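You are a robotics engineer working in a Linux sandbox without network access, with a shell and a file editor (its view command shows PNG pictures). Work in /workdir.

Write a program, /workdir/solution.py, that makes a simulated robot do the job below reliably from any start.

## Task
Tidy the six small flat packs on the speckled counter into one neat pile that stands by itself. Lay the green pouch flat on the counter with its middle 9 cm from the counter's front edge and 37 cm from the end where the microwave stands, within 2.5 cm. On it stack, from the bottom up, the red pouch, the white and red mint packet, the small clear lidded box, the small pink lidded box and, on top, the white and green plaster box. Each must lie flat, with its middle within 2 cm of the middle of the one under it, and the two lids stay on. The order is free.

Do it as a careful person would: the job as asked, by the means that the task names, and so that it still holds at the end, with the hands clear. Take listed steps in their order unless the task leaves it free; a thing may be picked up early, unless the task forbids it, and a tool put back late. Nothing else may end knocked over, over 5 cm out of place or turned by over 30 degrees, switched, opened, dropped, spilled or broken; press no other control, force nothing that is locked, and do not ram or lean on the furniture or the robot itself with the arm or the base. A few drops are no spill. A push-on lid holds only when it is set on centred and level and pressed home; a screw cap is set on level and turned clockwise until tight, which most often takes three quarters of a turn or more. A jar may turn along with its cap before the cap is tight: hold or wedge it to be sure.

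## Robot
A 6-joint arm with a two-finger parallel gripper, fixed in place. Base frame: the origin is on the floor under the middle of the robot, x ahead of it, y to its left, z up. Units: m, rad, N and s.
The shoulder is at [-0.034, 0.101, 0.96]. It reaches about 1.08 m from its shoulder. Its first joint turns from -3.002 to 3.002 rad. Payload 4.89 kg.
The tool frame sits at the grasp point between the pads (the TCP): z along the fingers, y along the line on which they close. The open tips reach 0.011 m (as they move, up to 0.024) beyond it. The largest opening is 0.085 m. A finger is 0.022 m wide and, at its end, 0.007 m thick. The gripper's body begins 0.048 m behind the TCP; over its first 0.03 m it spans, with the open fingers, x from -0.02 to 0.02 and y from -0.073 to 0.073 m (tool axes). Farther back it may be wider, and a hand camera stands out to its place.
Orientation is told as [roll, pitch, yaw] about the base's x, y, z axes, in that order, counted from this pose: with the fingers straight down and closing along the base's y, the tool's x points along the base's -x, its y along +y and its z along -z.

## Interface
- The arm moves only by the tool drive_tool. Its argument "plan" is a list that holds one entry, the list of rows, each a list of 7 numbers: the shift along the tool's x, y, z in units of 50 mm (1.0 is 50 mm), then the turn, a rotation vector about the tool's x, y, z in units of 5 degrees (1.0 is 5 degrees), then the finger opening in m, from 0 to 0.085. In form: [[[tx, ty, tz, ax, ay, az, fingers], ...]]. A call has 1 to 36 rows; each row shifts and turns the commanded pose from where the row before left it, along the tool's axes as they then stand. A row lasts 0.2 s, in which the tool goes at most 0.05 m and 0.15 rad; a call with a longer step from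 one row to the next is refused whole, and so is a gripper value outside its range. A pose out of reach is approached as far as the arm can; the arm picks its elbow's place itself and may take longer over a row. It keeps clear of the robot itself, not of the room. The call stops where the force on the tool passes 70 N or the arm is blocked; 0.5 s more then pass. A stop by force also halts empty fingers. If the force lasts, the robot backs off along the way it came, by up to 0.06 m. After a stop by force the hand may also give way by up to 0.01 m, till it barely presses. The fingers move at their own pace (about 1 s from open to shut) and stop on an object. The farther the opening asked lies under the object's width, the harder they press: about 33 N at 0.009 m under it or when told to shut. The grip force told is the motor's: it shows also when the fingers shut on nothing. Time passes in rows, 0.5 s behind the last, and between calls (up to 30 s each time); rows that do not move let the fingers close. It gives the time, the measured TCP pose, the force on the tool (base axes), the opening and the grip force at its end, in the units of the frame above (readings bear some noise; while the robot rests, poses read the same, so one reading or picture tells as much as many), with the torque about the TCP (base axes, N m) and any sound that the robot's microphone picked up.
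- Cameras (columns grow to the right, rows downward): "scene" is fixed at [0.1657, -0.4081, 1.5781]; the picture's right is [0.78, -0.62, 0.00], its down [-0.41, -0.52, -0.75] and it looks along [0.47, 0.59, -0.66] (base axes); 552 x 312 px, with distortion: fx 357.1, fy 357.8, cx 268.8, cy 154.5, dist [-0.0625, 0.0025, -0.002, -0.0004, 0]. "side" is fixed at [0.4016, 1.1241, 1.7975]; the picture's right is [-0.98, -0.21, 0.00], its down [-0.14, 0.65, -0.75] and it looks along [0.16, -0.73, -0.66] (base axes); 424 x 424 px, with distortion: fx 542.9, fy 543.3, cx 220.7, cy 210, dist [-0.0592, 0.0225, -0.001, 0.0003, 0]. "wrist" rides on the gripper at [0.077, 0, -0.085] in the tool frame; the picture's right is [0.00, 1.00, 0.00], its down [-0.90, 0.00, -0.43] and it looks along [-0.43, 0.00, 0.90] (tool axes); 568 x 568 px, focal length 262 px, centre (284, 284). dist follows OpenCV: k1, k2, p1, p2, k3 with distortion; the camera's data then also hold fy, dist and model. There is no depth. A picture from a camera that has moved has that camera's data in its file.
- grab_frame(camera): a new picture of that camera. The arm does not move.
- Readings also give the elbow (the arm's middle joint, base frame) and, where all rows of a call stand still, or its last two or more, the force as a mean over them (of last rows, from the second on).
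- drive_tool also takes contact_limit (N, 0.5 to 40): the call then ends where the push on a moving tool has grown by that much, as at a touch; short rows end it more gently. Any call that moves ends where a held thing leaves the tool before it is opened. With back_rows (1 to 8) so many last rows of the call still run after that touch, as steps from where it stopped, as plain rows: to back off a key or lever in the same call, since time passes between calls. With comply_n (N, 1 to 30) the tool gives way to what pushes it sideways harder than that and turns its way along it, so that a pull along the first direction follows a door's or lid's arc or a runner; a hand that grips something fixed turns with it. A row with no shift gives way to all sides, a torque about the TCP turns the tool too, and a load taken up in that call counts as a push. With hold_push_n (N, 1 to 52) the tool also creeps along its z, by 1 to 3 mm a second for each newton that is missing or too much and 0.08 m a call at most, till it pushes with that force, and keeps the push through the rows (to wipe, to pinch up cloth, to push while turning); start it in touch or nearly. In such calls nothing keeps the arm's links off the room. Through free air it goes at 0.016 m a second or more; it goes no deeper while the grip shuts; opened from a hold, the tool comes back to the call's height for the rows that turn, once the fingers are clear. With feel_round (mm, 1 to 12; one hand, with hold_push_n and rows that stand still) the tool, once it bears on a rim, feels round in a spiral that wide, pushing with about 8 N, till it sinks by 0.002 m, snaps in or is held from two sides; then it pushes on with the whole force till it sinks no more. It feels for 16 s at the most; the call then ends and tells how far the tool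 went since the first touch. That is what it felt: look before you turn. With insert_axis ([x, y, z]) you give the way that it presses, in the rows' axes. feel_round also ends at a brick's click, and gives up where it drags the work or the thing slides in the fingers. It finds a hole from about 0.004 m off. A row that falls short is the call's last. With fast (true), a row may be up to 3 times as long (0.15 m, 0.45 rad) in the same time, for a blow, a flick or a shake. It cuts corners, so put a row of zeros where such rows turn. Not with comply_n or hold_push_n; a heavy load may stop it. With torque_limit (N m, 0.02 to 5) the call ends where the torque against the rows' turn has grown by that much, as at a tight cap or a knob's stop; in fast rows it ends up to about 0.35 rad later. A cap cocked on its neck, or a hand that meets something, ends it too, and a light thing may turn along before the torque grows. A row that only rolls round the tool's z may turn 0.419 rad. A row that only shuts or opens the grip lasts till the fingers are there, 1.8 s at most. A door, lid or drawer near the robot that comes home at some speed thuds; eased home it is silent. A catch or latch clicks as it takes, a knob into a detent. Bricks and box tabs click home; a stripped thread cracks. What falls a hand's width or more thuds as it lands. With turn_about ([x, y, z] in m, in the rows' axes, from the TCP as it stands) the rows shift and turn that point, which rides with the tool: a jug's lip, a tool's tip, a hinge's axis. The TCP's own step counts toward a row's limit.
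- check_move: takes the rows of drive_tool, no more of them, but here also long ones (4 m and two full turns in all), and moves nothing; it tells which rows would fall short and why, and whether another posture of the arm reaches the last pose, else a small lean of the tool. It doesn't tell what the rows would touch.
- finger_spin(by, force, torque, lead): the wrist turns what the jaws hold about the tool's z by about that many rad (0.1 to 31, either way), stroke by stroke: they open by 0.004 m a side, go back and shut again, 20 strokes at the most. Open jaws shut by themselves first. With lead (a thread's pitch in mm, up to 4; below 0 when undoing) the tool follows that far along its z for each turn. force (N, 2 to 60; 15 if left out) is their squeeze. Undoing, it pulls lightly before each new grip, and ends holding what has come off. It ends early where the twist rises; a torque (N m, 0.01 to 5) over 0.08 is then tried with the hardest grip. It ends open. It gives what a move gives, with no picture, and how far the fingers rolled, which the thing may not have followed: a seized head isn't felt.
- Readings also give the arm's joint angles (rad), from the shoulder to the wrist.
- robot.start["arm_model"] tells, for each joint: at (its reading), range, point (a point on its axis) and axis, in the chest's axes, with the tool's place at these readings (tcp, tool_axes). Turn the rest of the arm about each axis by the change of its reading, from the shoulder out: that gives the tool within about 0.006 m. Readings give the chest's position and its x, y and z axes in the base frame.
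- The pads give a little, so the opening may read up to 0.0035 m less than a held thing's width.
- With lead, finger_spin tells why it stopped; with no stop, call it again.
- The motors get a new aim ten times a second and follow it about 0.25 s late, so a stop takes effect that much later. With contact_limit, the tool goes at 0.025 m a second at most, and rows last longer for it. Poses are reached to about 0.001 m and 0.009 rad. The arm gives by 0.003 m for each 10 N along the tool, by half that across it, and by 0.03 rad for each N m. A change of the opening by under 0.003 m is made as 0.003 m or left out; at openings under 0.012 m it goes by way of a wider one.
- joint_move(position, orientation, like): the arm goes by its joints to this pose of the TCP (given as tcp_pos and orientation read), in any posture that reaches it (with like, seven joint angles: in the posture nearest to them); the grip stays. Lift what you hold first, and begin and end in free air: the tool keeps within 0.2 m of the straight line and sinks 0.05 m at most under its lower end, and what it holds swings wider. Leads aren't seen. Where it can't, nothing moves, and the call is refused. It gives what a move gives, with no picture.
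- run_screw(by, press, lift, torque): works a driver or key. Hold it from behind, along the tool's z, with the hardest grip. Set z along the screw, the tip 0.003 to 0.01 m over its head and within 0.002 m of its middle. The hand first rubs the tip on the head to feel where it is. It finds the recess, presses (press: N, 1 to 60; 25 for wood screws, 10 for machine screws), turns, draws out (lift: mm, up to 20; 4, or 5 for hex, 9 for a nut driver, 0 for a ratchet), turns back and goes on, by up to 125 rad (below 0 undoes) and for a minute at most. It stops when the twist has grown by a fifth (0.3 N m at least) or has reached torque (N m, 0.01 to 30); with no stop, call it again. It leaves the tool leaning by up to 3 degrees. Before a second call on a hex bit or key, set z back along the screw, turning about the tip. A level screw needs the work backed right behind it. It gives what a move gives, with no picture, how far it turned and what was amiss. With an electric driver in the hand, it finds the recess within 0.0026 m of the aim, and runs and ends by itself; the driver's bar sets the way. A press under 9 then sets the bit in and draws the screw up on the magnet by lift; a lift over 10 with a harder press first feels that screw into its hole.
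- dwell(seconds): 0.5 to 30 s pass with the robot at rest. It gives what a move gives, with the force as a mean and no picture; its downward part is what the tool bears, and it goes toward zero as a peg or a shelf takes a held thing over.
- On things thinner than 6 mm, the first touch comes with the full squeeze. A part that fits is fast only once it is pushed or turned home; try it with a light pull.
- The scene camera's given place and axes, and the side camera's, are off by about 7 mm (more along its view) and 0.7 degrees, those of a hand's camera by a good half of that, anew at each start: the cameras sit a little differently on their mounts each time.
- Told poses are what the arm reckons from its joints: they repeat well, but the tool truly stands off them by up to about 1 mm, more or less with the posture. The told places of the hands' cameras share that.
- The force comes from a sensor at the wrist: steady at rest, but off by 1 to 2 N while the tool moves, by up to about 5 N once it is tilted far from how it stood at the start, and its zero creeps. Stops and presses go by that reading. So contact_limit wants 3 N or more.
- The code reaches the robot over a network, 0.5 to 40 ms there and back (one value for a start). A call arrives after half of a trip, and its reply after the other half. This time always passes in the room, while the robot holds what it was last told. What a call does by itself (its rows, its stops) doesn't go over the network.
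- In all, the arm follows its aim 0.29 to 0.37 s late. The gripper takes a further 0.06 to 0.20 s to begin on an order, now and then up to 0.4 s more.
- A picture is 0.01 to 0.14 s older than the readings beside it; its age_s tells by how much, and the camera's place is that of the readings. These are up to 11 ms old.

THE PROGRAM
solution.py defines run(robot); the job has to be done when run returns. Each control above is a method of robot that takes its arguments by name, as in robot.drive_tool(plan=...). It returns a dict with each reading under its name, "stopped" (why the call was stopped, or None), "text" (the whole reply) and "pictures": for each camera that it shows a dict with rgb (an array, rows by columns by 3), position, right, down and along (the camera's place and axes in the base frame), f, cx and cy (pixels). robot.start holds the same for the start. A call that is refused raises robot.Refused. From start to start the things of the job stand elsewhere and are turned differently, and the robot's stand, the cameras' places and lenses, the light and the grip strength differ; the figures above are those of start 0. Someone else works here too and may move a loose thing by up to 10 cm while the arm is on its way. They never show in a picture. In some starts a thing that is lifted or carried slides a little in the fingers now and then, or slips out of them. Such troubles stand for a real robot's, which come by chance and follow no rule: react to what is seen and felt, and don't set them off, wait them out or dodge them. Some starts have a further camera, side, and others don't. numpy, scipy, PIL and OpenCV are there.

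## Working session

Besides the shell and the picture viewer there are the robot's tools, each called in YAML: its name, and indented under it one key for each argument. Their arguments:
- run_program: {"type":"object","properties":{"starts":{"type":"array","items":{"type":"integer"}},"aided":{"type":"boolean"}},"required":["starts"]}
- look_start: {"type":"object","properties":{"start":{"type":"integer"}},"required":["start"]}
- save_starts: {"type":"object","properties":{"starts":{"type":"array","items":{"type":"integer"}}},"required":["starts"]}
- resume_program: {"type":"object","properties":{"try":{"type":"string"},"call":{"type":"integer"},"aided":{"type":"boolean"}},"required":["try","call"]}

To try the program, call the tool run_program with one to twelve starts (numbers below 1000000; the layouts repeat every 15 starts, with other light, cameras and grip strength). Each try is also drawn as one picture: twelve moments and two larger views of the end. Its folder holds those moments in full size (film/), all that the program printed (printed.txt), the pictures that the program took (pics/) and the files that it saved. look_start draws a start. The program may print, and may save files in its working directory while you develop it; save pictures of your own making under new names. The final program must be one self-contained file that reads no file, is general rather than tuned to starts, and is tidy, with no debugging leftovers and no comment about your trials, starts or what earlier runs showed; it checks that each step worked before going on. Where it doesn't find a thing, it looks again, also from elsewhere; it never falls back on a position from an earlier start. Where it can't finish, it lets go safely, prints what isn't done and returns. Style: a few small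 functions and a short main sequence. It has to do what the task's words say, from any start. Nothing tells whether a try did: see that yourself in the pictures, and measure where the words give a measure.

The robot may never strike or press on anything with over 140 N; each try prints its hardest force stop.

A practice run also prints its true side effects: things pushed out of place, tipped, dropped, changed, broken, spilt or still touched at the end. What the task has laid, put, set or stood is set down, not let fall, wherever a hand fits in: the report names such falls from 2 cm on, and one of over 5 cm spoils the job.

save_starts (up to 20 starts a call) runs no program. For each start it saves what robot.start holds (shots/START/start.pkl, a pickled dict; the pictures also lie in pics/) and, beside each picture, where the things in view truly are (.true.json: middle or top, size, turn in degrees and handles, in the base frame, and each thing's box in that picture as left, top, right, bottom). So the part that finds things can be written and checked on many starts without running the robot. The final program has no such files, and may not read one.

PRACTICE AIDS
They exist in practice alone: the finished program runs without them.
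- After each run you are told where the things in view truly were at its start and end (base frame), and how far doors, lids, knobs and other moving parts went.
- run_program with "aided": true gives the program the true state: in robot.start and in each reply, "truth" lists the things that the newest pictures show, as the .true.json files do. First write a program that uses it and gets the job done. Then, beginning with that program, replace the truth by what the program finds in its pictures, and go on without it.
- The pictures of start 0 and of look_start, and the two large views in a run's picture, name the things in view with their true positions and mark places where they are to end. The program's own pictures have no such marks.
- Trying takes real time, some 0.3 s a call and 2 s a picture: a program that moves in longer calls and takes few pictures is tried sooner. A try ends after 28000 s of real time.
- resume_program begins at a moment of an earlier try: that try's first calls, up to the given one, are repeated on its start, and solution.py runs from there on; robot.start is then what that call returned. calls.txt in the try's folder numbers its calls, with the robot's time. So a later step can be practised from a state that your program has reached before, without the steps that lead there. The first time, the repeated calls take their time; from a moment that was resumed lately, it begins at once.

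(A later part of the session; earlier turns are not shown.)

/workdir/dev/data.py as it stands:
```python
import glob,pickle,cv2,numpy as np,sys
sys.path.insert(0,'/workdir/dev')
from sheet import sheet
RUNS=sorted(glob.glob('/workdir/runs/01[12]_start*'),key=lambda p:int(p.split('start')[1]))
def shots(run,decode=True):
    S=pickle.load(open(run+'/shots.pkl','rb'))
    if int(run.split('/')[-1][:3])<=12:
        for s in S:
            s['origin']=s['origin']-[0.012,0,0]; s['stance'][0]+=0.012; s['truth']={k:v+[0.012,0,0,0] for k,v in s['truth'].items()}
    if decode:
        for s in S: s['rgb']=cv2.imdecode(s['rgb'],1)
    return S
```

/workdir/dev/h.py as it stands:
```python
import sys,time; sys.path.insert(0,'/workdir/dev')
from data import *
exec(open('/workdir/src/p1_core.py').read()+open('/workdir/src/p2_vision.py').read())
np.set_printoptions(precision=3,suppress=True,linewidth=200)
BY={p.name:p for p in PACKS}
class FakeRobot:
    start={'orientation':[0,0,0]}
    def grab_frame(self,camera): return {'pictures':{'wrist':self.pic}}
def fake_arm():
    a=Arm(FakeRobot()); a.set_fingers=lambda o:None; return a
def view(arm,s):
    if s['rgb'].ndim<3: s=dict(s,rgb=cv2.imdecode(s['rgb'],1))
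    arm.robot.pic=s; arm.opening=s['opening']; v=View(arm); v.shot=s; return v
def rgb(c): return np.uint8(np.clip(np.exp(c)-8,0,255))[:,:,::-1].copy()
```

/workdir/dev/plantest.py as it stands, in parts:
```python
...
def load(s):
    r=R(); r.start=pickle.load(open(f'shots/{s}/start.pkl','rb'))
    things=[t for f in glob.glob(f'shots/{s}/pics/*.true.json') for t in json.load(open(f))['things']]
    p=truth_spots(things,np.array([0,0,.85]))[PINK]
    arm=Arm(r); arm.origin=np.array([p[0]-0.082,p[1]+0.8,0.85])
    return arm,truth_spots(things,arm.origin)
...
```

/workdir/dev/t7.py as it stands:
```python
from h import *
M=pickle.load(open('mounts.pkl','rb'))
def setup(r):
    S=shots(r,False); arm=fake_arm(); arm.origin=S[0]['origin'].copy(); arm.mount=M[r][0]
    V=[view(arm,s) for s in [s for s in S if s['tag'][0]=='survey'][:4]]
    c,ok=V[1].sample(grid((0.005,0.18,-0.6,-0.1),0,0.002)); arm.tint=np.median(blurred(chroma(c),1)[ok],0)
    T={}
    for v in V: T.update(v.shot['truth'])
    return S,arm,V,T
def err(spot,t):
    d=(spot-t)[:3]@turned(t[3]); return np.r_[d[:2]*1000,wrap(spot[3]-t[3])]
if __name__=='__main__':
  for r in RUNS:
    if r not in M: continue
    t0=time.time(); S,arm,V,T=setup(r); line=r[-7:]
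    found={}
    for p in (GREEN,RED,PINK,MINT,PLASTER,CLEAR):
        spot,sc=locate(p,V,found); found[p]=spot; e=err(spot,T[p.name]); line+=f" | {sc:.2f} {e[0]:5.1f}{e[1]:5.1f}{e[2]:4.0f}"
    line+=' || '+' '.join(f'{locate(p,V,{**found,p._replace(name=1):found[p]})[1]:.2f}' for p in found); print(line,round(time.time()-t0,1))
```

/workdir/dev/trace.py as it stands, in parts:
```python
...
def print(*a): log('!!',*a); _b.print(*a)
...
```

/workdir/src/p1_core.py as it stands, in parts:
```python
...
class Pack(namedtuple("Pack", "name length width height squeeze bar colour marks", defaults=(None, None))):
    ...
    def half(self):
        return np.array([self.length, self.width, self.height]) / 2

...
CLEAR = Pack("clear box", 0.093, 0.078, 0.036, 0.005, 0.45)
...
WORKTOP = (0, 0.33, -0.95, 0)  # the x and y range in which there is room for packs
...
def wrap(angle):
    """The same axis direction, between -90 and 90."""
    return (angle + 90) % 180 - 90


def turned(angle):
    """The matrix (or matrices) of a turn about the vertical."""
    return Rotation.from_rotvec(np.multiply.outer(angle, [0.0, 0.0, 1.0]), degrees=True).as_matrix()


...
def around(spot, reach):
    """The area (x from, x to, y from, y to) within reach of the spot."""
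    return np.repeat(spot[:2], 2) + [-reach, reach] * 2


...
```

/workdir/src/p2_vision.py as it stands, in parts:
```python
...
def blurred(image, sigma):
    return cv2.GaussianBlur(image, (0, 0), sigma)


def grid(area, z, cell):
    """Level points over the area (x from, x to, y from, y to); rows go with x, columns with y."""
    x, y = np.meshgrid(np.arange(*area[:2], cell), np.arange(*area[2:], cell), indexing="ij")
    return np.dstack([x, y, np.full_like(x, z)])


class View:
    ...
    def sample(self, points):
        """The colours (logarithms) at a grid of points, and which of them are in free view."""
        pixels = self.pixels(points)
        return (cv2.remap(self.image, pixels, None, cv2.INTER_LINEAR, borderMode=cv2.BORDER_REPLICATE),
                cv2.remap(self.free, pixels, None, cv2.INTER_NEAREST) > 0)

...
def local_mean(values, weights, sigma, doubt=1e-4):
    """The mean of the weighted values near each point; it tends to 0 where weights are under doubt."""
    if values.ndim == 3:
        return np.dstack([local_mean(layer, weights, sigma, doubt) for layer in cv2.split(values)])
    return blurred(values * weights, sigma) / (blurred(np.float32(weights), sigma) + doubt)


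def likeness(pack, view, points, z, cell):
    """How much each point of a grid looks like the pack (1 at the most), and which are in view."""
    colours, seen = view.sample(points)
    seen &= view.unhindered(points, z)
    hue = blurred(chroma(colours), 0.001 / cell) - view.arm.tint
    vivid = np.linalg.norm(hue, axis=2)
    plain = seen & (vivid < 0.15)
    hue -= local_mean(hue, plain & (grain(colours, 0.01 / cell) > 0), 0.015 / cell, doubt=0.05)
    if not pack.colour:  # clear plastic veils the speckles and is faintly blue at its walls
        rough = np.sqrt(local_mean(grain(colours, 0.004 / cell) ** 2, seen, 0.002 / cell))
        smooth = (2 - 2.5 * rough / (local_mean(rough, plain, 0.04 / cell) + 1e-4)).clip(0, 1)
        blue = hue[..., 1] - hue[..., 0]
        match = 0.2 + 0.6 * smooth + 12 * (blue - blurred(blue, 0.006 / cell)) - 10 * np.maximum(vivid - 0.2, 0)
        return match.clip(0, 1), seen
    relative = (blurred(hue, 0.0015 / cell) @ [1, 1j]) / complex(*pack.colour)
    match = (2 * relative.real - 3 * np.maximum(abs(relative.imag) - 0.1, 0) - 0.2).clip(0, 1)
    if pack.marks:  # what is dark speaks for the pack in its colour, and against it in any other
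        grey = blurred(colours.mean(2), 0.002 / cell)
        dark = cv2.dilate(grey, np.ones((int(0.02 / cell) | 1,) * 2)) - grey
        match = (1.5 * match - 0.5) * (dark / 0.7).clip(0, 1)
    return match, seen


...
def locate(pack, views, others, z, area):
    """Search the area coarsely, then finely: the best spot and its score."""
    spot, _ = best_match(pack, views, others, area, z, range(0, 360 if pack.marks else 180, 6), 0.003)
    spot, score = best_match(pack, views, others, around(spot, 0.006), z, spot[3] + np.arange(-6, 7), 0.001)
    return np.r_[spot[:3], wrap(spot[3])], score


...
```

```bash
cd /workdir; grep -n "" runs/019_start8/log.txt | sed -n 1,140p | cut -c1-210
```

```text
1:   4.0 edges False [ -14.9 -826.3    2.3] 0.0
2:   7.3 edges False [   0.1 -826.2    2.3] 0.0
3:  10.1 edges False [   0.7 -626.6    2.3] -0.11
4:  13.0 edges False [   1.1 -426.9    2.3] -0.11
5:  16.0 edges True [2.  1.3 2.3] -0.11
6:  18.1 edges True [1.  3.1 2.3] -0.11
7:  37.9 edges True [1.8 0.7 0. ] -0.04
8:  51.7 stock 4 
9:          green pouch  [  0.116  -0.056   0.    -89.   ] [0.64] err -1 -2 1 1 
10:          red pouch    [  0.085  -0.205   0.    -90.   ] [0.9] err -0 1 1 -0 
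11:          mint packet  [ 0.06 -0.54  0.    1.  ] [1.08] err 0 -0 0 1 
12:          clear box    [ 0.081 -0.671  0.     0.   ] [0.65] err 0 -0 0 -0 
13:          pink box     [ 0.081 -0.801  0.     0.   ] [0.98] err 0 -0 0 -0 
14:          plaster box  [  0.238  -0.609   0.    -12.   ] [0.56] err -1 1 0 -1
15:  51.7 plan green pouch Slide [ 0.1046 -0.056   0.0782  0.     10.    ] 0.05499999999999999 [-0.03  0.    0.    0.    0.  ]
16:  64.7 closer [  0.115  -0.054   0.    -89.   ] [0.57, 0.57]  err -2 -0 1 1
17:  64.7 plan green pouch Slide [ 0.1036 -0.054   0.0782  0.     10.    ] 0.05499999999999999 [-0.03  0.    0.    0.    0.  ]
18:  78.2 slid True
19:  94.4 stock 4 
20:          green pouch  [  0.087  -0.055   0.    -90.   ] [0.64, 0.0, -0.22, -0.22, -0.07, 0.09] err -1 -1 1 -0
21:  94.4 plan green pouch Carry [  0.087   -0.0489   0.0763 -90.       5.    ] 0.085 0.075
22: 111.6 closer [  0.088  -0.052   0.    -90.   ] [0.64, 0.64]  err -0 2 1 -0
23: 111.6 plan green pouch Carry [  0.088   -0.0459   0.0763 -90.       5.    ] 0.085 0.075
24: 121.1 gripped 0.0648 8.6 [0.4, 0.4, 2.6]
25: 135.0    stopped stopped in row 7: the force on the tool changed by as much as was aske [ 0.0894 -0.3701  0.0253  0.      5.    ] [-1.5, -0.1, 3.5]
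26: 135.0 set down True [ 0.6 -0.1  5.2] [-1.5, -0.1, 3.5] 0.0625
27: 154.6 stock 4
28: 154.6 plan red pouch Carry [  0.085   -0.1989   0.0763 -90.       5.    ] 0.085 0.075
29: 174.8 closer [  0.086  -0.204   0.    -90.   ] [0.87, 0.87]  err 1 2 1 -0
30: 174.8 plan red pouch Carry [  0.086   -0.1979   0.0763 -90.       5.    ] 0.085 0.075
31: 184.3 gripped 0.0648 8.5 [0.0, -0.3, 2.2]
32: 188.0    stopped stopped in row 7: the held thing left the tool; the commanded pose is  [  0.0861  -0.203    0.0352 -90.       5.    ] [0.1, -0.6, -0.1]
33: 190.6 !! Looking again: a move ended early (stopped in row 7: the held thing left the tool; the commanded pose is now the measured one)
34: 206.0 stock 4 
35:          red pouch    [  0.084  -0.205   0.    -63.   ] [0.89, 0.0, -0.22, 0.04, 0.16, -0.12] err -0 -0 1 -0
36: 206.0 plan red pouch Carry [  0.0812  -0.1996   0.0763 -63.       5.    ] 0.085 0.075
37: 225.2 closer [  0.084  -0.204   0.    -63.   ] [0.91, 0.91]  err -0 1 1 -0
38: 225.2 plan red pouch Carry [  0.0812  -0.1986   0.0763 -63.       5.    ] 0.085 0.075
39: 234.5 gripped 0.0644 7.6 [-0.2, -0.6, 0.0]
40: 250.4 set down True [-0.2 -0.1 -0.9] [-0.1, 0.2, 4.2] 0.0648
41: 270.7 stock 4 
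42:          red pouch    [ 0.09  -0.371  0.007  0.   ] [0.15, 0.0, -0.22, 0.04, 0.16, 0.89] err 0 -0 1 -0
43: 270.7 plan mint packet Carry [ 0.0536 -0.5401  0.0806  1.      5.    ] 0.08 0.06
44: 287.6 closer [ 0.06 -0.54  0.    1.  ] [1.1, 1.1]  err 0 -0 0 1
45: 287.6 plan mint packet Carry [ 0.0536 -0.5401  0.0806  1.      5.    ] 0.08 0.06
46: 297.4 gripped 0.0599 17.0 [-0.3, -0.4, 0.1]
47: 310.8 set down True [ 0.6  0.1 -1.4] [-0.2, 0.0, 2.8] 0.0599
48: 330.2 stock 4 
49:          mint packet  [ 0.09  -0.371  0.014 -1.   ] [0.0, 0.0, -0.11, -0.08, 0.0, 1.09] err 0 -0 0 -0
50: 330.2 plan clear box Carry [ 0.075  -0.671   0.0933  0.      5.    ] 0.085 0.078
51: 346.2 closer [ 0.083 -0.671  0.     1.   ] [0.66, 0.66]  err 2 -0 0 1
52: 346.2 plan clear box Carry [ 0.077  -0.6711  0.0933  1.      5.    ] 0.085 0.078
53: 355.9 gripped 0.0781 19.0 [0.6, -0.5, -0.7]
54: 366.0 !! Looking again: TEST DROP clear box -0.035
55: 380.3 stock 4 
56:          mint packet  [ 0.091 -0.369  0.014  1.   ] [0.01, 0.0, 1.05] err 0 -0 0 1 
57:          clear box    [ 0.09  -0.441  0.014 -1.   ] [0.51, 0.25, 0.13, 0.53, 0.61, 0.59] err -6 -6 3 -1 TILT 21.0 BAD
58: 380.3 plan clear box Shove [ 0.0854 -0.362   0.0987  0.      5.    ] 0 [-0.0009 -0.053   0.      0.      0.    ]
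59: 404.3 shoved [ 0.0897 -0.362   0.0487  0.      5.    ] [-0.0009 -0.053   0.      0.      0.    ]
60: 418.5 stock 4 
61:          mint packet  [ 0.09  -0.369  0.014  1.   ] [0.01, 0.0, 1.09] err -1 -0 0 1 
62:          clear box    [ 0.096 -0.467  0.     1.   ] [0.69, 0.25, 0.15, 0.54, 0.58, 0.58] err 0 1 0 -0
63: 418.5 plan clear box Carry [ 0.09   -0.4671  0.0933  1.      5.    ] 0.085 0.078
64: 434.8 closer [ 0.097 -0.457  0.     1.   ] [0.71, 0.71]  err 1 11 0 -0 BAD
65: 434.8 plan clear box Carry [ 0.091  -0.4571  0.0933  1.      5.    ] 0.085 0.078
66: 439.9    stopped stopped in row 6: the force on the tool changed by as much as was aske [ 0.0949 -0.4568  0.0481  1.      5.    ] [-0.4, 0.0, 0.4]
67: 442.1 !! Looking again: a move ended early (stopped in row 6: the force on the tool changed by as much as was asked; the commanded pose now lies on the row's line, as far along as the tool got)
68: 456.0 stock 4 
69:          mint packet  [ 0.091 -0.369  0.014  1.   ] [0.01, 0.01, 1.09] err 0 -0 0 1 
70:          clear box    [ 0.096 -0.468  0.     1.   ] [0.69, 0.25, 0.15, 0.55, 0.59, 0.59] err 0 -0 0 -0
71: 456.0 plan clear box Carry [ 0.09   -0.4681  0.0933  1.      5.    ] 0.085 0.078
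72: 472.2 closer [ 0.097 -0.457  0.     1.   ] [0.71, 0.71]  err 1 11 0 -0 BAD
73: 472.2 plan clear box Carry [ 0.091  -0.4571  0.0933  1.      5.    ] 0.085 0.078
74: 477.4    stopped stopped in row 7: the force on the tool changed by as much as was aske [ 0.0955 -0.4566  0.0481  1.      5.    ] [-1.1, -0.7, 1.1]
75: 479.6 !! Looking again: a move ended early (stopped in row 7: the force on the tool changed by as much as was asked; the commanded pose now lies on the row's line, as far along as the tool got)
76: 494.9 stock 4 
77:          mint packet  [ 0.09  -0.369  0.014  1.   ] [0.01, 0.0, 1.08] err -1 -0 0 1 
78:          clear box    [ 0.096 -0.467  0.     1.   ] [0.7, 0.25, 0.15, 0.55, 0.59, 0.59] err -1 1 0 -0
79: 494.9 plan clear box Carry [ 0.09   -0.4671  0.0933  1.      5.    ] 0.085 0.078
80: 510.8 closer [ 0.098 -0.457  0.     1.   ] [0.71, 0.71]  err 1 11 0 -0 BAD
81: 510.8 plan clear box Carry [ 0.092  -0.4571  0.0933  1.      5.    ] 0.085 0.078
82: 515.9    stopped stopped in row 6: the force on the tool changed by as much as was aske [ 0.0961 -0.4569  0.0481  1.      5.    ] [-0.7, -0.1, 0.8]
83: 518.1 !! Looking again: a move ended early (stopped in row 6: the force on the tool changed by as much as was asked; the commanded pose now lies on the row's line, as far along as the tool got)
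84: 531.7 stock 4 
85:          mint packet  [ 0.09  -0.369  0.014  1.   ] [0.01, 0.0, 1.08] err -1 -0 0 1 
86:          clear box    [ 0.097 -0.468  0.     1.   ] [0.71, 0.25, 0.15, 0.57, 0.61, 0.6] err 0 -0 0 -0
87: 531.7 plan clear box Carry [ 0.091  -0.4681  0.0933  1.      5.    ] 0.085 0.078
88: 547.8 closer [ 0.098 -0.457  0.     1.   ] [0.7, 0.7]  err 1 11 0 -0 BAD
89: 547.8 plan clear box Carry [ 0.092  -0.4571  0.0933  1.      5.    ] 0.085 0.078
90: 553.0    stopped stopped in row 7: the force on the tool changed by as much as was aske [ 0.096  -0.4575  0.0479  1.      5.    ] [-0.3, -0.3, 0.6]
91: 555.2 !! Looking again: a move ended early (stopped in row 7: the force on the tool changed by as much as was asked; the commanded pose now lies on the row's line, as far along as the tool got)
92: 568.8 stock 4 
93:          mint packet  [ 0.09  -0.368  0.014  1.   ] [0.01, 0.01, 1.08] err -1 1 0 1 
94:          clear box    [ 0.097 -0.468  0.     1.   ] [0.7, 0.26, 0.14, 0.55, 0.6, 0.59] err -1 -0 0 -0
95: 568.8 plan clear box Carry [ 0.091  -0.4681  0.0933  1.      5.    ] 0.085 0.078
96: 584.8 closer [ 0.098 -0.457  0.     1.   ] [0.72, 0.72]  err 0 11 0 -0 BAD
97: 584.8 plan clear box Carry [ 0.092  -0.4571  0.0933  1.      5.    ] 0.085 0.078
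98: 590.0    stopped stopped in row 6: the force on the tool changed by as much as was aske [ 0.0963 -0.4569  0.048   1.      5.    ] [-1.2, 0.6, 1.5]
99: 592.1 !! Looking again: a move ended early (stopped in row 6: the force on the tool changed by as much as was asked; the commanded pose now lies on the row's line, as far along as the tool got)
100: 606.2 stock 4 
101:          mint packet  [ 0.091 -0.369  0.014  1.   ] [0.01, 0.0, 1.09] err 0 -0 0 1 
102:          clear box    [ 0.097 -0.468  0.     1.   ] [0.71, 0.26, 0.15, 0.56, 0.6, 0.6] err -1 -0 0 -0
103: 606.2 plan clear box Carry [ 0.091  -0.4681  0.0933  1.      5.    ] 0.085 0.078
104: 622.1 closer [ 0.098 -0.457  0.     1.   ] [0.71, 0.71]  err 0 11 0 -0 BAD
105: 622.1 plan clear box Carry [ 0.092  -0.4571  0.0933  1.      5.    ] 0.085 0.078
106: 627.2    stopped stopped in row 6: the force on the tool changed by as much as was aske [ 0.0965 -0.4566  0.0483  1.      5.    ] [-1.1, 0.2, 1.3]
107: 629.4 !! Looking again: a move ended early (stopped in row 6: the force on the tool changed by as much as was asked; the commanded pose now lies on the row's line, as far along as the tool got)
108: 643.3 stock 4 
109:          mint packet  [ 0.09  -0.369  0.014  1.   ] [0.01, 0.0, 1.09] err -1 -0 0 1 
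110:          clear box    [ 0.097 -0.468  0.     1.   ] [0.7, 0.25, 0.14, 0.55, 0.6, 0.59] err -1 -0 0 -0
111: 643.3 plan clear box Carry [ 0.091  -0.4681  0.0933  1.      5.    ] 0.085 0.078
112: 659.7 closer [ 0.098 -0.457  0.     1.   ] [0.71, 0.71]  err 0 11 0 -0 BAD
113: 659.7 plan clear box Carry [ 0.092  -0.4571  0.0933  1.      5.    ] 0.085 0.078
114: 665.0    stopped stopped in row 7: the force on the tool changed by as much as was aske [ 0.0959 -0.4572  0.0482  1.      5.    ] [-1.3, 0.4, 1.5]
115: 667.1 !! Looking again: a move ended early (stopped in row 7: the force on the tool changed by as much as was asked; the commanded pose now lies on the row's line, as far along as the tool got)
116: 680.8 stock 4 
117:          mint packet  [ 0.09  -0.369  0.014  1.   ] [0.01, 0.0, 1.09] err -1 -0 0 1 
118:          clear box    [ 0.097 -0.468  0.     1.   ] [0.7, 0.25, 0.15, 0.55, 0.6, 0.58] err 0 -0 0 -0
119: 680.8 plan clear box Carry [ 0.091  -0.4681  0.0933  1.      5.    ] 0.085 0.078
120: 697.1 closer [ 0.098 -0.457  0.     1.   ] [0.71, 0.71]  err 1 11 0 -0 BAD
121: 697.1 plan clear box Carry [ 0.092  -0.4571  0.0933  1.      5.    ] 0.085 0.078
122: 702.2    stopped stopped in row 6: the force on the tool changed by as much as was aske [ 0.0971 -0.4577  0.0482  1.      5.    ] [-1.0, 0.3, 1.2]
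123: 704.4 !! Looking again: a move ended early (stopped in row 6: the force on the tool changed by as much as was asked; the commanded pose now lies on the row's line, as far along as the tool got)
124: 718.2 stock 4 
125:          mint packet  [ 0.091 -0.369  0.014  1.   ] [0.01, 0.0, 1.09] err 0 -0 0 1 
126:          clear box    [ 0.097 -0.468  0.     1.   ] [0.7, 0.25, 0.14, 0.55, 0.6, 0.59] err 0 -0 0 -0
127: 718.2 plan clear box Carry [ 0.091  -0.4681  0.0933  1.      5.    ] 0.085 0.078
128: 734.2 closer [ 0.098 -0.457  0.     1.   ] [0.71, 0.71]  err 1 11 0 -0 BAD
129: 734.2 plan clear box Carry [ 0.092  -0.4571  0.0933  1.      5.    ] 0.085 0.078
130: 739.5    stopped stopped in row 7: the force on the tool changed by as much as was aske [ 0.0966 -0.4572  0.0479  1.      5.    ] [-0.4, -1.1, 2.2]
131: 741.7 !! Looking again: a move ended early (stopped in row 7: the force on the tool changed by as much as was asked; the commanded pose now lies on the row's line, as far along as the tool got)
132: 755.5 stock 4 
133:          mint packet  [ 0.09  -0.369  0.014  1.   ] [0.01, 0.0, 1.09] err -1 -0 0 1 
134:          clear box    [ 0.097 -0.468  0.     1.   ] [0.71, 0.24, 0.14, 0.56, 0.6, 0.59] err 0 1 0 -0
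135: 755.5 plan clear box Carry [ 0.091  -0.4681  0.0933  1.      5.    ] 0.085 0.078
136: 771.5 closer [ 0.098 -0.457  0.     1.   ] [0.7, 0.7]  err 1 12 0 -0 BAD
137: 771.5 plan clear box Carry [ 0.092  -0.4571  0.0933  1.      5.    ] 0.085 0.078
138: 776.7    stopped stopped in row 7: the force on the tool changed by as much as was aske [ 0.0964 -0.4574  0.0481  1.      5.    ] [-0.7, -0.1, 1.9]
139: 778.9 !! Looking again: a move ended early (stopped in row 7: the force on the tool changed by as much as was asked; the commanded pose now lies on the row's line, as far along as the tool got)
140: 792.5 stock 4 
```

```bash
cd /workdir; cat dev/t15.py | head -60; cat dev/t19.py | head -50; cat dev/t20.py | head -50
```

```text
from t7 import *
_loc=locate; SC=[]
def locate2(*a):
    r=_loc(*a); SC.append(r[1]); return r
import h; h.locate=locate2
for r in RUNS[int(sys.argv[1])::2]:
    if r not in M: continue
    t0=time.time(); S,arm,V,T=setup(r); line=r[-7:]; SC.clear()
    found=take_stock(V,{}); dt=time.time()-t0
    for p,sc in zip(PACKS,SC):
        e=err(found[p],T[p.name]); line+=f" | {sc:.2f} {e[0]:5.1f}{e[1]:5.1f}{e[2]:4.0f}"
    line+=' || '+' '.join(f'{_loc(p,V,{**{q:found[q] for q in PACKS[:i]},p._replace(name=1):found[p]},0,WORKTOP)[1]:.2f}' for i,p in enumerate(PACKS)); print(line,round(dt,1),flush=True)
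from t17 import *
for name,V,T in CASES:
    t=T[PLASTER].copy(); p=PLASTER; v=min(V,key=lambda v:abs(v.pose()[0][1]-t[1])); out=[]
    for f in (0,180):
        g=grid((-0.0375,0.0375,-0.03,0.03),0,0.001)@turned(t[3]+f).T+[t[0],t[1],t[2]+p.height]
        c,seen=v.sample(g); out.append((chroma(c)[1:6,5:55,0].mean(),c))
    c=min(out,key=lambda o:o[0])[1]; H=np.dstack([chroma(c),c.mean(2)]); m=lambda a:a.reshape(-1,3).mean(0)
    w=m(np.r_[H[10:24,3:12],H[10:24,48:57],H[62:72,3:15],H[62:72,45:57]].reshape(-1,1,3)) if 0 else m(np.vstack([H[10:24,3:12].reshape(-1,3),H[10:24,48:57].reshape(-1,3),H[62:72,3:15].reshape(-1,3),H[62:72,45:57].reshape(-1,3)]))
    print(f'{name:15}','white',(w-np.r_[v.arm.tint,0]).round(2),'band',(m(H[1:6,5:55])-w).round(2),'title',(m(H[46:56,7:53])-w).round(2))
from t7 import *
import h
src=open('/workdir/src/p2_vision.py').read()
fn=src[src.index('def likeness'):src.index('def pattern')]
CASES=[]
for r in RUNS:
    if r not in M: continue
    S,arm,V,T=setup(r); T={BY[k]:v for k,v in T.items()}
    CASES.append((r[-7:]+' survey',V,dict(T)))
    for s in S:
        for k,v in s['truth'].items(): T[BY[k]]=v
        if s['tag'][0] in('hover','placed') and s['tag'][1]=='mint packet': CASES.append((r[-7:]+s['tag'][0],[view(arm,s)],dict(T)))
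def test(label,p,repl=()):
    f=fn
    for a,b in repl: assert a in f; f=f.replace(a,b)
    exec(f,h.__dict__); R=[]
    for name,V,T in CASES:
        t=T[MINT]; O={q:s for q,s in T.items() if q!=MINT}
        both=[best_match(p,V,O,around(t,0.003),t[2],t[3]+f+np.array([-2,0,2]),0.001) for f in (0,180)]
        spot,sc=max(both,key=lambda b:b[1])
        fl=best_match(p,V,O,around(t,0.08),t[2],[spot[3]+180],0.002)[1]
        R.append((sc,sc-fl))
    R=np.array(R); print(label,'score',np.sort(R[:,0])[:6].round(2),np.median(R[:,0]).round(2),'margin',np.sort(R[:,1])[:6].round(2),np.median(R[:,1]).round(2),[CASES[i][0] for i in np.argsort(R[:,1])[:3]],flush=True)
mk=lambda s:((-0.0375,-0.03,0.06,1),(0.007,0.02,0.05,s))
dead=[("1.5 * abs(relative.imag)","1.5 * np.maximum(abs(relative.imag) - 0.1, 0)")]
def dark(k,scale=0.4,rad=0.02,sig=0.001):
    return [("    return np.clip(match, 0, 1), seen",f"""    grey = blurred(colours.mean(2), {sig} / cell)
    dim = (cv2.dilate(grey, np.ones((int({rad} / cell) | 1,) * 2)) - grey) / {scale}
    match = np.clip(match, 0, 1)
    return match - {k} * dim.clip(0, 1) * (1 - 4 * blurred(match, 0.002 / cell)).clip(0, 1), seen""")]
def prod(scale,rad=0.02,sig=0.002,k=0):
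    return [("    return np.clip(match, 0, 1), seen",f"""    grey = blurred(colours.mean(2), {sig} / cell)
    dim = ((cv2.dilate(grey, np.ones((int({rad} / cell) | 1,) * 2)) - grey) / {scale}).clip(0,1)
    return (np.clip(match, 0, 1)*(1+{k})-{k}) * dim, seen""")]
wide=[("chroma(colours), 0.001 / cell","chroma(colours), 0.0018 / cell")]

if sys.argv[1]=='0':
    test('old',MINT); test('dead',MINT,dead+wide)
    for c in (1,0.6,0.3): test(f'prod {c}',MINT._replace(colour=(0.7*c,-0.2*c)),dead+wide+prod(0.7,k=0.5))
else:
    for c in (0.6,0.3):
      for sc in (0.5,0.7): test(f'prod {c} {sc}',MINT._replace(colour=(0.7*c,-0.2*c),marks=((0.034, 0.05, 0.06, 0.9), (0.009, 0.028, 0.05, 0.6), (-0.02, -0.002, 0.022, 0.5))),dead+wide+prod(sc,k=0.5))
```

```bash
cd /workdir; for s in 0 5 11; do echo == $s; grep -n -B3 -A1 "BAD\|!!" runs/019_start$s/log.txt | cut -c1-190 | grep -i "closer\|!!" | head -30; done
```

```text
== 0
12-  56.8 closer [  0.121  -0.088   0.    -90.   ] [0.69, 0.69]  err -2 -0 1 0
14:  70.5 !! Looking again: there is no pack under the fingers
30- 230.9 closer [  0.086  -0.241   0.    -90.   ] [0.88, 0.88]  err 1 2 1 0
33: 253.0 !! Looking again: TEST DROP red pouch 0.072
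51- 397.5 closer [ 0.057 -0.489  0.     1.   ] [1.05, 1.05]  err -0 1 0 1
54: 416.9 !! Looking again: TEST DROP mint packet -0.062
73- 556.7 closer [ 0.083 -0.67   0.     1.   ] [0.63, 0.63]  err 2 -0 -0 1
76: 578.7 !! Looking again: TEST DROP clear box -0.07
86: 646.1 closer [ 0.085 -0.455  0.     0.   ] [0.69, 0.69]  err 1 14 -0 1 BAD
89: 654.0 !! Looking again: a move ended early (stopped in row 7: the force on the tool changed by as much as was asked; the commanded pose now lies on the row's line, as far along as the to
101- 745.5 closer [ 0.082 -0.8    0.     0.   ] [0.99, 0.99]  err 1 -0 -0 0
104: 768.3 !! Looking again: TEST DROP pink box -0.075
123- 901.5 closer [  0.202  -0.587   0.    -44.   ] [0.97, 0.97]  err -0 -0 0 1
126: 925.2 !! Looking again: TEST DROP plaster box -0.06
136: 997.0 !! Looking again: the plaster box is not in view
146:1103.4 !! Looking again: the plaster box is not in view
156:1210.0 !! Looking again: the plaster box is not in view
166:1316.6 !! Looking again: the plaster box is not in view
176:1423.5 !! Looking again: the plaster box is not in view
186:1528.2 !! Looking again: the plaster box is not in view
196:1632.0 !! Looking again: the plaster box is not in view
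206:1735.0 !! Looking again: the plaster box is not in view
216:1833.7 !! Looking again: the plaster box is not in view
226:1927.5 !! Looking again: the plaster box is not in view
236:2021.9 !! Looking again: the plaster box is not in view
237:2052.3 !! Looking again: a move ended early (out of reach)
247:2114.7 !! Looking again: the plaster box is not in view
248:2114.7 !! Not done. Still to be stacked: plaster box
== 5
15:  63.4 !! Looking again: the green pouch is no longer where it was
32- 236.7 closer [ 0.188 -0.713  0.    -1.   ] [0.92, 0.92]  err 1 -0 -0 -1
35: 255.3 !! Looking again: TEST DROP mint packet -0.33
47- 350.9 closer [ 0.083 -0.669  0.    -1.   ] [0.64, 0.64]  err 2 1 -0 -1
50: 371.6 !! Looking again: TEST DROP clear box -0.06
60: 441.3 closer [ 0.097 -0.456  0.     0.   ] [0.67, 0.67]  err 2 13 -0 1 BAD
63: 449.1 !! Looking again: a move ended early (stopped in row 8: the force on the tool changed by as much as was asked; the commanded pose now lies on the row's line, as far along as the to
68: 479.4 closer [ 0.097 -0.456  0.     0.   ] [0.67, 0.67]  err 2 13 -0 1 BAD
71: 487.1 !! Looking again: a move ended early (stopped in row 7: the force on the tool changed by as much as was asked; the commanded pose now lies on the row's line, as far along as the to
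76: 517.1 closer [ 0.097 -0.456  0.    -1.   ] [0.66, 0.66]  err 2 14 -0 -0 BAD
79: 524.7 !! Looking again: a move ended early (stopped in row 7: the force on the tool changed by as much as was asked; the commanded pose now lies on the row's line, as far along as the to
91- 614.9 closer [ 0.082 -0.8    0.     0.   ] [0.99, 0.99]  err 1 -0 -0 -0
94: 637.4 !! Looking again: TEST DROP pink box -0.062
99: 667.4 closer [ 0.079 -0.518  0.    14.   ] [0.86, 0.86]  err -7 -3 22 -1 TILT 180.0 BAD
101: 684.6 !! Looking again: the fingers did not get hold of the pink box
106: 714.0 closer [ 0.079 -0.518  0.    14.   ] [0.86, 0.86]  err -7 -3 22 -1 TILT 180.0 BAD
108: 730.8 !! Looking again: the fingers did not get hold of the pink box
113: 759.8 closer [ 0.079 -0.518  0.    14.   ] [0.86, 0.86]  err -7 -3 22 -1 TILT 180.0 BAD
115: 776.8 !! Looking again: the fingers did not get hold of the pink box
120: 805.6 closer [ 0.079 -0.518  0.    14.   ] [0.86, 0.86]  err -7 -3 22 -1 TILT 180.0 BAD
122: 822.0 !! Looking again: the fingers did not get hold of the pink box
127: 850.8 closer [ 0.079 -0.518  0.    14.   ] [0.86, 0.86]  err -7 -3 22 -1 TILT 180.0 BAD
129: 867.9 !! Looking again: the fingers did not get hold of the pink box
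134: 897.3 closer [ 0.079 -0.518  0.    14.   ] [0.86, 0.86]  err -7 -2 22 -1 TILT 180.0 BAD
136: 914.3 !! Looking again: the fingers did not get hold of the pink box
141: 943.3 closer [ 0.079 -0.518  0.    14.   ] [0.86, 0.86]  err -7 -2 22 -1 TILT 180.0 BAD
143: 959.7 !! Looking again: the fingers did not get hold of the pink box
148: 989.0 closer [ 0.079 -0.519  0.    14.   ] [0.86, 0.86]  err -7 -3 22 -1 TILT 180.0 BAD
150:1006.0 !! Looking again: the fingers did not get hold of the pink box
155:1036.0 closer [ 0.079 -0.519  0.    13.   ] [0.86, 0.86]  err -7 -3 22 -2 TILT 180.0 BAD
== 11
25- 196.3 closer [ 0.056 -0.502  0.     1.   ] [0.98, 0.98]  err -1 -0 -0 1
28: 216.8 !! Looking again: TEST DROP mint packet -0.04
51- 396.7 closer [ 0.083 -0.67   0.    -1.   ] [0.63, 0.63]  err 1 1 -1 -1
54: 418.6 !! Looking again: TEST DROP clear box -0.043
64: 487.8 closer [ 0.102 -0.456  0.     2.   ] [0.67, 0.67]  err -0 14 -1 0 BAD
67: 495.9 !! Looking again: a move ended early (stopped in row 7: the force on the tool changed by as much as was asked; the commanded pose now lies on the row's line, as far along as the to
86- 653.5 closer [ 0.217 -0.577  0.    18.   ] [0.83, 0.83]  err -0 -0 -0 2
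89: 677.2 !! Looking again: TEST DROP plaster box -0.045
99: 750.6 !! Looking again: the plaster box is not in view
109: 854.8 !! Looking again: the plaster box is not in view
119: 960.1 !! Looking again: the plaster box is not in view
129:1067.6 !! Looking again: the plaster box is not in view
139:1175.5 !! Looking again: the plaster box is not in view
149:1282.8 !! Looking again: the plaster box is not in view
159:1390.0 !! Looking again: the plaster box is not in view
169:1496.4 !! Looking again: the plaster box is not in view
179:1601.1 !! Looking again: the plaster box is not in view
189:1705.3 !! Looking again: the plaster box is not in view
199:1806.2 !! Looking again: the plaster box is not in view
200:1836.8 !! Looking again: a move ended early (out of reach)
210:1901.6 !! Looking again: the plaster box is not in view
211:1933.0 !! Looking again: a move ended early (out of reach)
221:1997.8 !! Looking again: the plaster box is not in view
222:2028.2 !! Looking again: a move ended early (out of reach)
232:2091.4 !! Looking again: the plaster box is not in view
233:2122.5 !! Looking again: a move ended early (out of reach)
234:2122.5 !! Not done. Still to be stacked: plaster box
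```

```bash
cd /workdir; cat dev/h.py dev/t7.py | head -70
```

```text
import sys,time; sys.path.insert(0,'/workdir/dev')
from data import *
exec(open('/workdir/src/p1_core.py').read()+open('/workdir/src/p2_vision.py').read())
np.set_printoptions(precision=3,suppress=True,linewidth=200)
BY={p.name:p for p in PACKS}
class FakeRobot:
    start={'orientation':[0,0,0]}
    def grab_frame(self,camera): return {'pictures':{'wrist':self.pic}}
def fake_arm():
    a=Arm(FakeRobot()); a.set_fingers=lambda o:None; return a
def view(arm,s):
    if s['rgb'].ndim<3: s=dict(s,rgb=cv2.imdecode(s['rgb'],1))
    arm.robot.pic=s; arm.opening=s['opening']; v=View(arm); v.shot=s; return v
def rgb(c): return np.uint8(np.clip(np.exp(c)-8,0,255))[:,:,::-1].copy()
from h import *
M=pickle.load(open('mounts.pkl','rb'))
def setup(r):
    S=shots(r,False); arm=fake_arm(); arm.origin=S[0]['origin'].copy(); arm.mount=M[r][0]
    V=[view(arm,s) for s in [s for s in S if s['tag'][0]=='survey'][:4]]
    c,ok=V[1].sample(grid((0.005,0.18,-0.6,-0.1),0,0.002)); arm.tint=np.median(blurred(chroma(c),1)[ok],0)
    T={}
    for v in V: T.update(v.shot['truth'])
    return S,arm,V,T
def err(spot,t):
    d=(spot-t)[:3]@turned(t[3]); return np.r_[d[:2]*1000,wrap(spot[3]-t[3])]
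if __name__=='__main__':
  for r in RUNS:
    if r not in M: continue
    t0=time.time(); S,arm,V,T=setup(r); line=r[-7:]
    found={}
    for p in (GREEN,RED,PINK,MINT,PLASTER,CLEAR):
        spot,sc=locate(p,V,found); found[p]=spot; e=err(spot,T[p.name]); line+=f" | {sc:.2f} {e[0]:5.1f}{e[1]:5.1f}{e[2]:4.0f}"
    line+=' || '+' '.join(f'{locate(p,V,{**found,p._replace(name=1):found[p]})[1]:.2f}' for p in found); print(line,round(time.time()-t0,1))
```

```bash
cd /workdir/dev; cat > t21.py <<'E'
from h import *
import glob
def cases(pattern_='/workdir/runs/01[1-9]_start*/shots.pkl',name='clear box'):
    out=[]
    for f in sorted(glob.glob(pattern_)):
        try: S=pickle.load(open(f,'rb'))
        except Exception as e: continue
        T={}; seen=set()
        for i,s in enumerate(S):
            T.update(s.get('truth') or {})
            if s['tag'][0]=='hover' and s['tag'][1]==name and name in T and len(s['tag'])>2:
                key=tuple(np.round(T[name][:2],2))
                if key in seen: continue
                seen.add(key)
                arm=fake_arm(); arm.origin=s['origin'].copy(); arm.bearing=s['bearing']; arm.mount=s['mount']; arm.tint=s['tint']
                out.append((f.split('/')[-2],view(arm,s),{BY[k]:v for k,v in s['tag'][2].items()},T[name]))
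    return out
if __name__=='__main__':
    C=cases(); tiles=[]
    for n,v,spots,t in C:
        p=CLEAR; spot=spots[p]
        r,sc=locate(p,[v],spots,spot[2],around(spot,0.008))
        print(n,t.round(3),((r-t)[:2]*1000).round(),round(sc,2),((spot-t)[:2]*1000).round())
        if abs((r-t)[:2]).max()>0.005 or len(tiles)<1:
            pts=grid(around(t,0.1),0.0324,0.001); m,seen=likeness(p,v,pts,0,0.001); c,_=v.sample(pts)
            a=rgb(c); b=cv2.cvtColor(np.uint8(m*255*seen),8)
            for im in (a,b):
                for s_,col in ((t,(0,255,0)),(r,(0,0,255))):
                    P=np.array([[1,1,0],[1,-1,0],[-1,-1,0],[-1,1,0]])*p.half@turned(s_[3]).T+s_[:3]-pts[0,0]
                    if im is b: cv2.polylines(im,[np.int32(P[:,1::-1]*1000)],True,col)
            tiles.append(np.vstack([a,b]))
    cv2.imwrite('/workdir/v/clearbad.png',cv2.resize(np.hstack(tiles[:5]),None,fx=1.6,fy=1.6))
E
python t21.py
```

```text
013_start0 [ 0.081 -0.669 -0.    -0.004] [ 2. -0.] 0.63 [-0. -0.]
013_start10 [ 0.08  -0.672  0.001  0.   ] [1. 1.] 0.77 [1. 1.]
013_start4 [ 0.081 -0.671 -0.     0.   ] [2. 1.] 0.65 [-0.  1.]
013_start7 [ 0.082 -0.67  -0.     0.133] [0. 0.] 0.61 [-1.  0.]
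014_start3 [ 0.081 -0.671 -0.    -0.072] [2. 1.] 0.6 [0. 1.]
014_start3 [ 0.087 -0.391  0.022 -0.072] [-0.  2.] 0.61 [-1.  7.]
016_start3 [ 0.081 -0.672  0.001  0.002] [2. 1.] 0.59 [-0.  1.]
016_start3 [ 0.078 -0.448  0.008  0.002] [4. 2.] 0.62 [2. 1.]
016_start3 [ 0.079 -0.479  0.001  0.002] [1. 1.] 0.67 [-0.  1.]
016_start4 [ 0.081 -0.671  0.     0.   ] [2. 0.] 0.65 [-0.  0.]
016_start4 [ 0.078 -0.445  0.007 -1.   ] [-22.  15.] 0.37 [-8.  0.]
016_start4 [ 0.08  -0.473  0.    -1.   ] [2. 0.] 0.69 [1. 1.]
016_start8 [ 0.081 -0.67  -0.001  0.047] [ 2. -0.] 0.65 [-0. -0.]
016_start8 [ 0.088 -0.435  0.01  -1.953] [-12. -11.] 0.3 [-5. -7.]
018_start0 [ 0.081 -0.67   0.    -0.017] [2. 1.] 0.64 [-0. -0.]
018_start0 [ 0.097 -0.435  0.011 -0.017] [-15.   8.] 0.5 [-6. -6.]
018_start0 [ 0.106 -0.47   0.     1.983] [ 1. -0.] 0.66 [1. 1.]
018_start11 [ 0.082 -0.672 -0.     0.   ] [1. 1.] 0.62 [-2.  1.]
018_start11 [ 0.083 -0.43   0.012  1.   ] [2. 3.] 0.63 [-11.  -0.]
018_start5 [ 0.081 -0.669  0.001  0.034] [ 1. -0.] 0.64 [ 0. -0.]
018_start5 [ 0.101 -0.443  0.008 -1.966] [-18.   8.] 0.5 [-5. -2.]
018_start8 [ 0.081 -0.67  -0.     0.   ] [ 2. -0.] 0.65 [ 0. -0.]
018_start8 [ 0.099 -0.441  0.01   1.   ] [-9.  6.] 0.47 [-3. -2.]
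018_start8 [ 0.108 -0.436  0.01  -1.   ] [-9.  6.] 0.58 [-6. -4.]
018_start8 [ 0.108 -0.433  0.01  -1.   ] [-19.   8.] 0.53 [-5. -4.]
018_start8 [ 0.116 -0.428  0.011  1.   ] [-23.  27.] 0.42 [-9. 10.]
018_start8 [ 0.126 -0.425  0.011  1.   ] [-22.   6.] 0.43 [-8. -6.]
019_start0 [ 0.081 -0.67   0.    -0.059] [ 2. -0.] 0.63 [ 0. -0.]
019_start0 [ 0.084 -0.469  0.    -1.059] [ 1. 14.] 0.69 [1. 1.]
019_start11 [ 0.082 -0.671  0.001  0.   ] [1. 1.] 0.63 [-1.  1.]
019_start11 [ 0.102 -0.47   0.001  2.   ] [-0. 14.] 0.67 [-0.  1.]
019_start5 [ 0.081 -0.67   0.     0.062] [2. 1.] 0.64 [-0.  1.]
019_start5 [ 0.095 -0.469  0.    -0.938] [ 2. 13.] 0.67 [ 0. -0.]
019_start8 [ 0.081 -0.671 -0.     0.042] [ 2. -0.] 0.66 [ 0. -0.]
019_start8 [ 0.096 -0.468 -0.     1.042] [ 1. 11.] 0.71 [0. 1.]
```

View /workdir/v/clearbad.png

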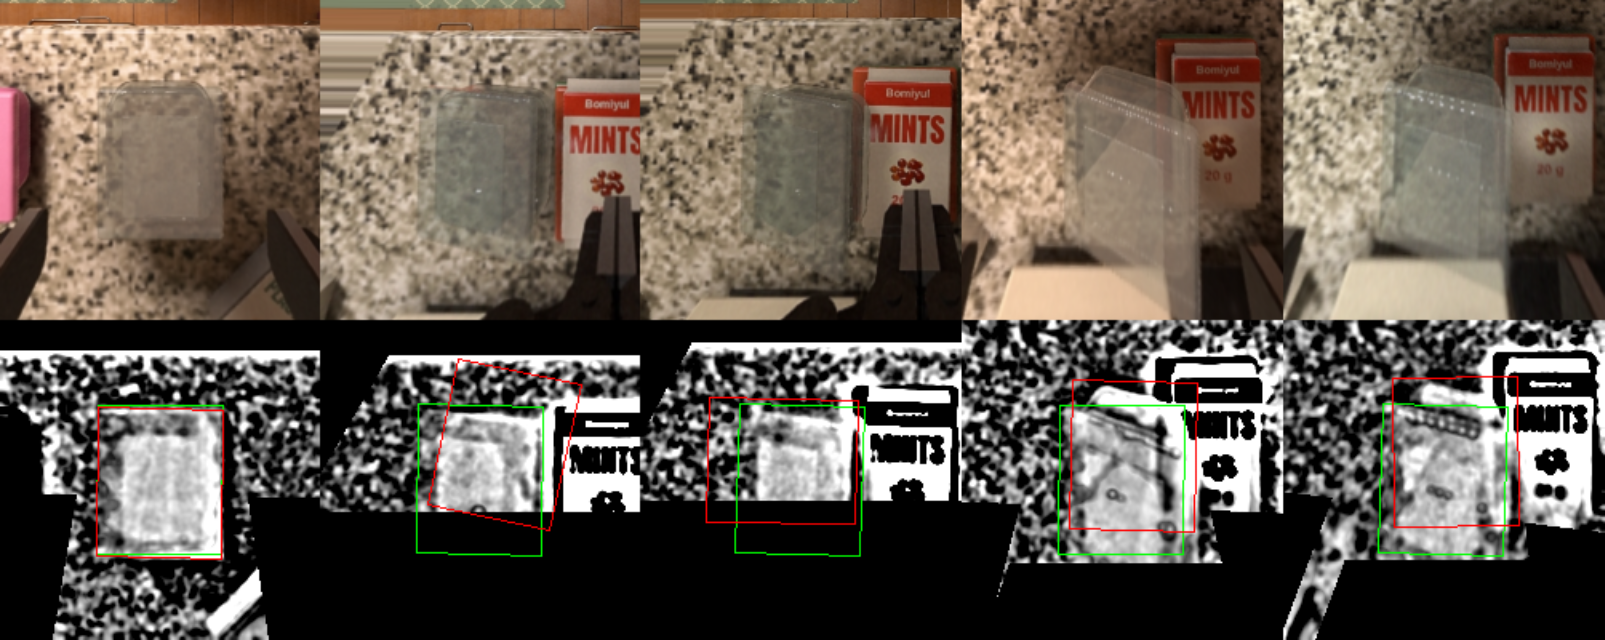

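```bash
cd /workdir/dev; sed -i 's/C=cases(); tiles/C=cases(sys.argv[1]); tiles/' t21.py; python t21.py '/workdir/runs/019*/shots.pkl' >/dev/null
```

```text
(no output)
```

View /workdir/v/clearbad.png

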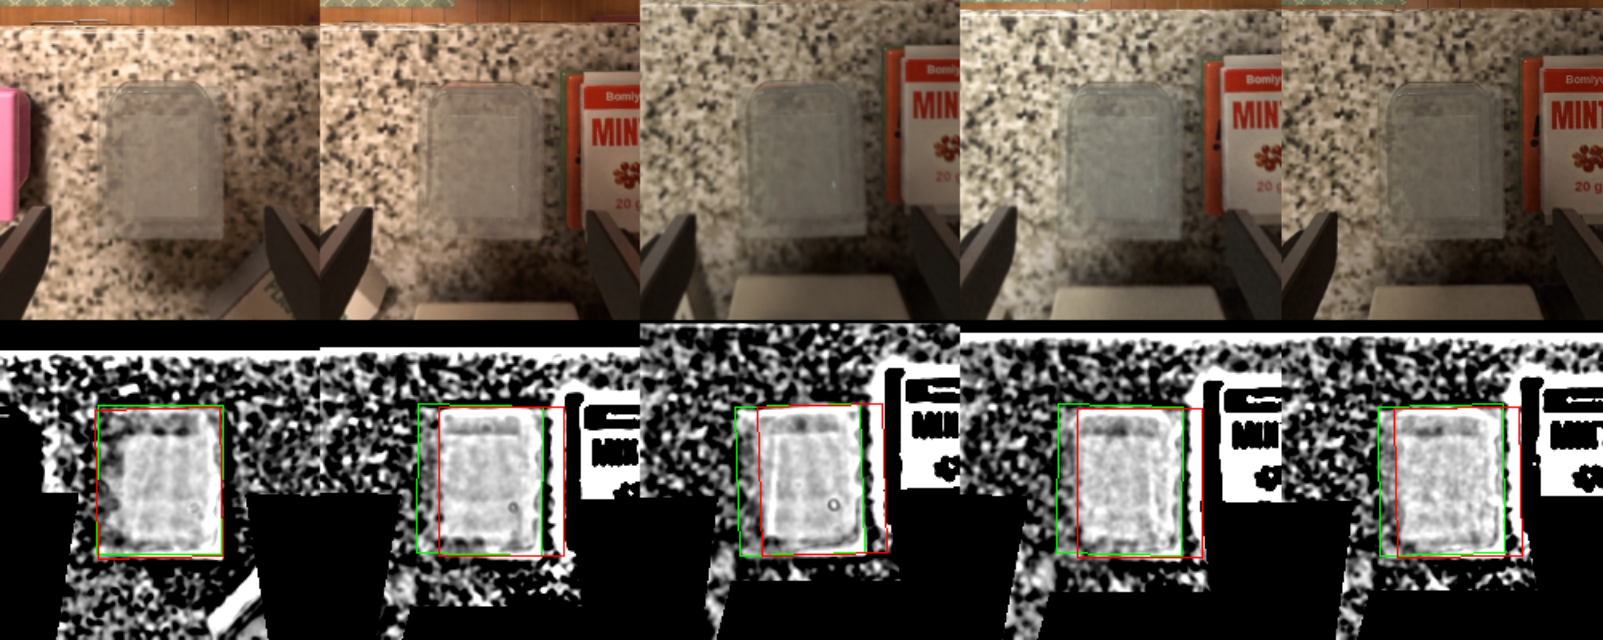

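```bash
cd /workdir/dev; cat > t22.py <<'E'
from t21 import *
import h
src=open('/workdir/src/p2_vision.py').read()
fn=src[src.index('def likeness'):src.index('def pattern')]
C=[c for c in cases() if abs(c[3][2])<0.003]
# survey cases
SV=[]
for f in sorted(glob.glob('/workdir/runs/01[3-9]_start*/shots.pkl')):
    try: S=pickle.load(open(f,'rb'))
    except Exception: continue
    T={}; seen=set(); grp=[]
    for s in S+[{'tag':('end',)}]:
        if s['tag'][0]=='survey' and len(grp)<4 and (not grp or grp[0]['tag'] is s['tag']): grp.append(s); T.update(s['truth'])
        else:
            if len(grp)==4 and 'clear box' in T and abs(T['clear box'][2])<0.003:
                key=tuple(np.round(T['clear box'][:2],2))
                if key not in seen:
                    seen.add(key); V=[]
                    for g in grp:
                        arm=fake_arm(); arm.origin=g['origin'].copy(); arm.bearing=g['bearing']; arm.mount=g['mount']; arm.tint=g['tint']; V.append(view(arm,g))
                    SV.append((f.split('/')[-2],V,{BY[k]:np.r_[v[:2],max(0,round(v[2],3)),v[3]] for k,v in T.items()}))
            grp=[s] if s['tag'][0]=='survey' and not(grp and grp[0]['tag'] is s['tag']) else []
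            if grp: T.update(s['truth'])
print(len(C),len(SV))
def test(label,repl):
    f=fn
    for a,b in repl: assert a in f; f=f.replace(a,b)
    exec(f,h.__dict__); R=[]
    for n,v,spots,t in C:
        r,sc=locate(CLEAR,[v],spots,0,around(spots[CLEAR],0.008)); R.append([*((r-t)[:2]*1000),wrap(r[3]-t[3]),sc])
    R=np.array(R); print(label,'hover mean',R.mean(0).round(2),'max',abs(R).max(0).round(1),'minscore',R[:,3].min().round(2))
    R=[]
    for n,V,T in SV:
        O={p:s for p,s in T.items() if p!=CLEAR}; t=T[CLEAR]
        r,sc=locate(CLEAR,V,O,0,WORKTOP); r2,sc2=locate(CLEAR,V,{**O,CLEAR._replace(name=1):t},0,WORKTOP)
        R.append([*((r-t)[:2]*1000),wrap(r[3]-t[3]),sc,sc2])
    R=np.array(R); print(label,'survey mean',R.mean(0).round(2),'max',abs(R).max(0).round(2),'minscore',R[:,3].min().round(2),flush=True)
old="blue - blurred(blue, 0.006 / cell)"
if sys.argv[1]=='0':
    test('old',[]); test('plain',[(old,"blue - local_mean(blue, plain, 0.006 / cell)")])
else:
    test('clip',[("blue = hue[..., 1] - hue[..., 0]","blue = (hue[..., 1] - hue[..., 0]).clip(-0.1,0.1)")])
    test('clip.15',[("blue = hue[..., 1] - hue[..., 0]","blue = (hue[..., 1] - hue[..., 0])*(vivid<0.2)")])
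E
python t22.py 0 > /tmp/a0 & python t22.py 1 > /tmp/a1; wait; cat /tmp/a0 /tmp/a1
```

```text
23 29
old hover mean [ 1.47  2.51 -0.36  0.65] max [ 2.3 13.8  1.1  0.8] minscore 0.59
old survey mean [ 0.06  0.31 -0.    0.65  0.27] max [1.6  1.6  1.06 0.72 0.32] minscore 0.59
plain hover mean [ 0.95 -0.01 -0.14  0.63] max [1.9 1.1 1.1 0.8] minscore 0.58
plain survey mean [ 0.06  0.13 -0.    0.64  0.18] max [1.6  1.6  1.06 0.72 0.22] minscore 0.59
23 29
clip hover mean [ 0.91 -0.05 -0.53  0.63] max [1.9 1.1 1.1 0.8] minscore 0.58
clip survey mean [ 0.06  0.13 -0.04  0.64  0.18] max [1.6  1.6  1.06 0.71 0.22] minscore 0.59
clip.15 hover mean [ 1.3   0.25 -0.53  0.64] max [2.3 1.2 1.1 0.8] minscore 0.59
clip.15 survey mean [ 0.06  0.13 -0.04  0.64  0.18] max [1.6  1.6  1.06 0.72 0.22] minscore 0.59
```

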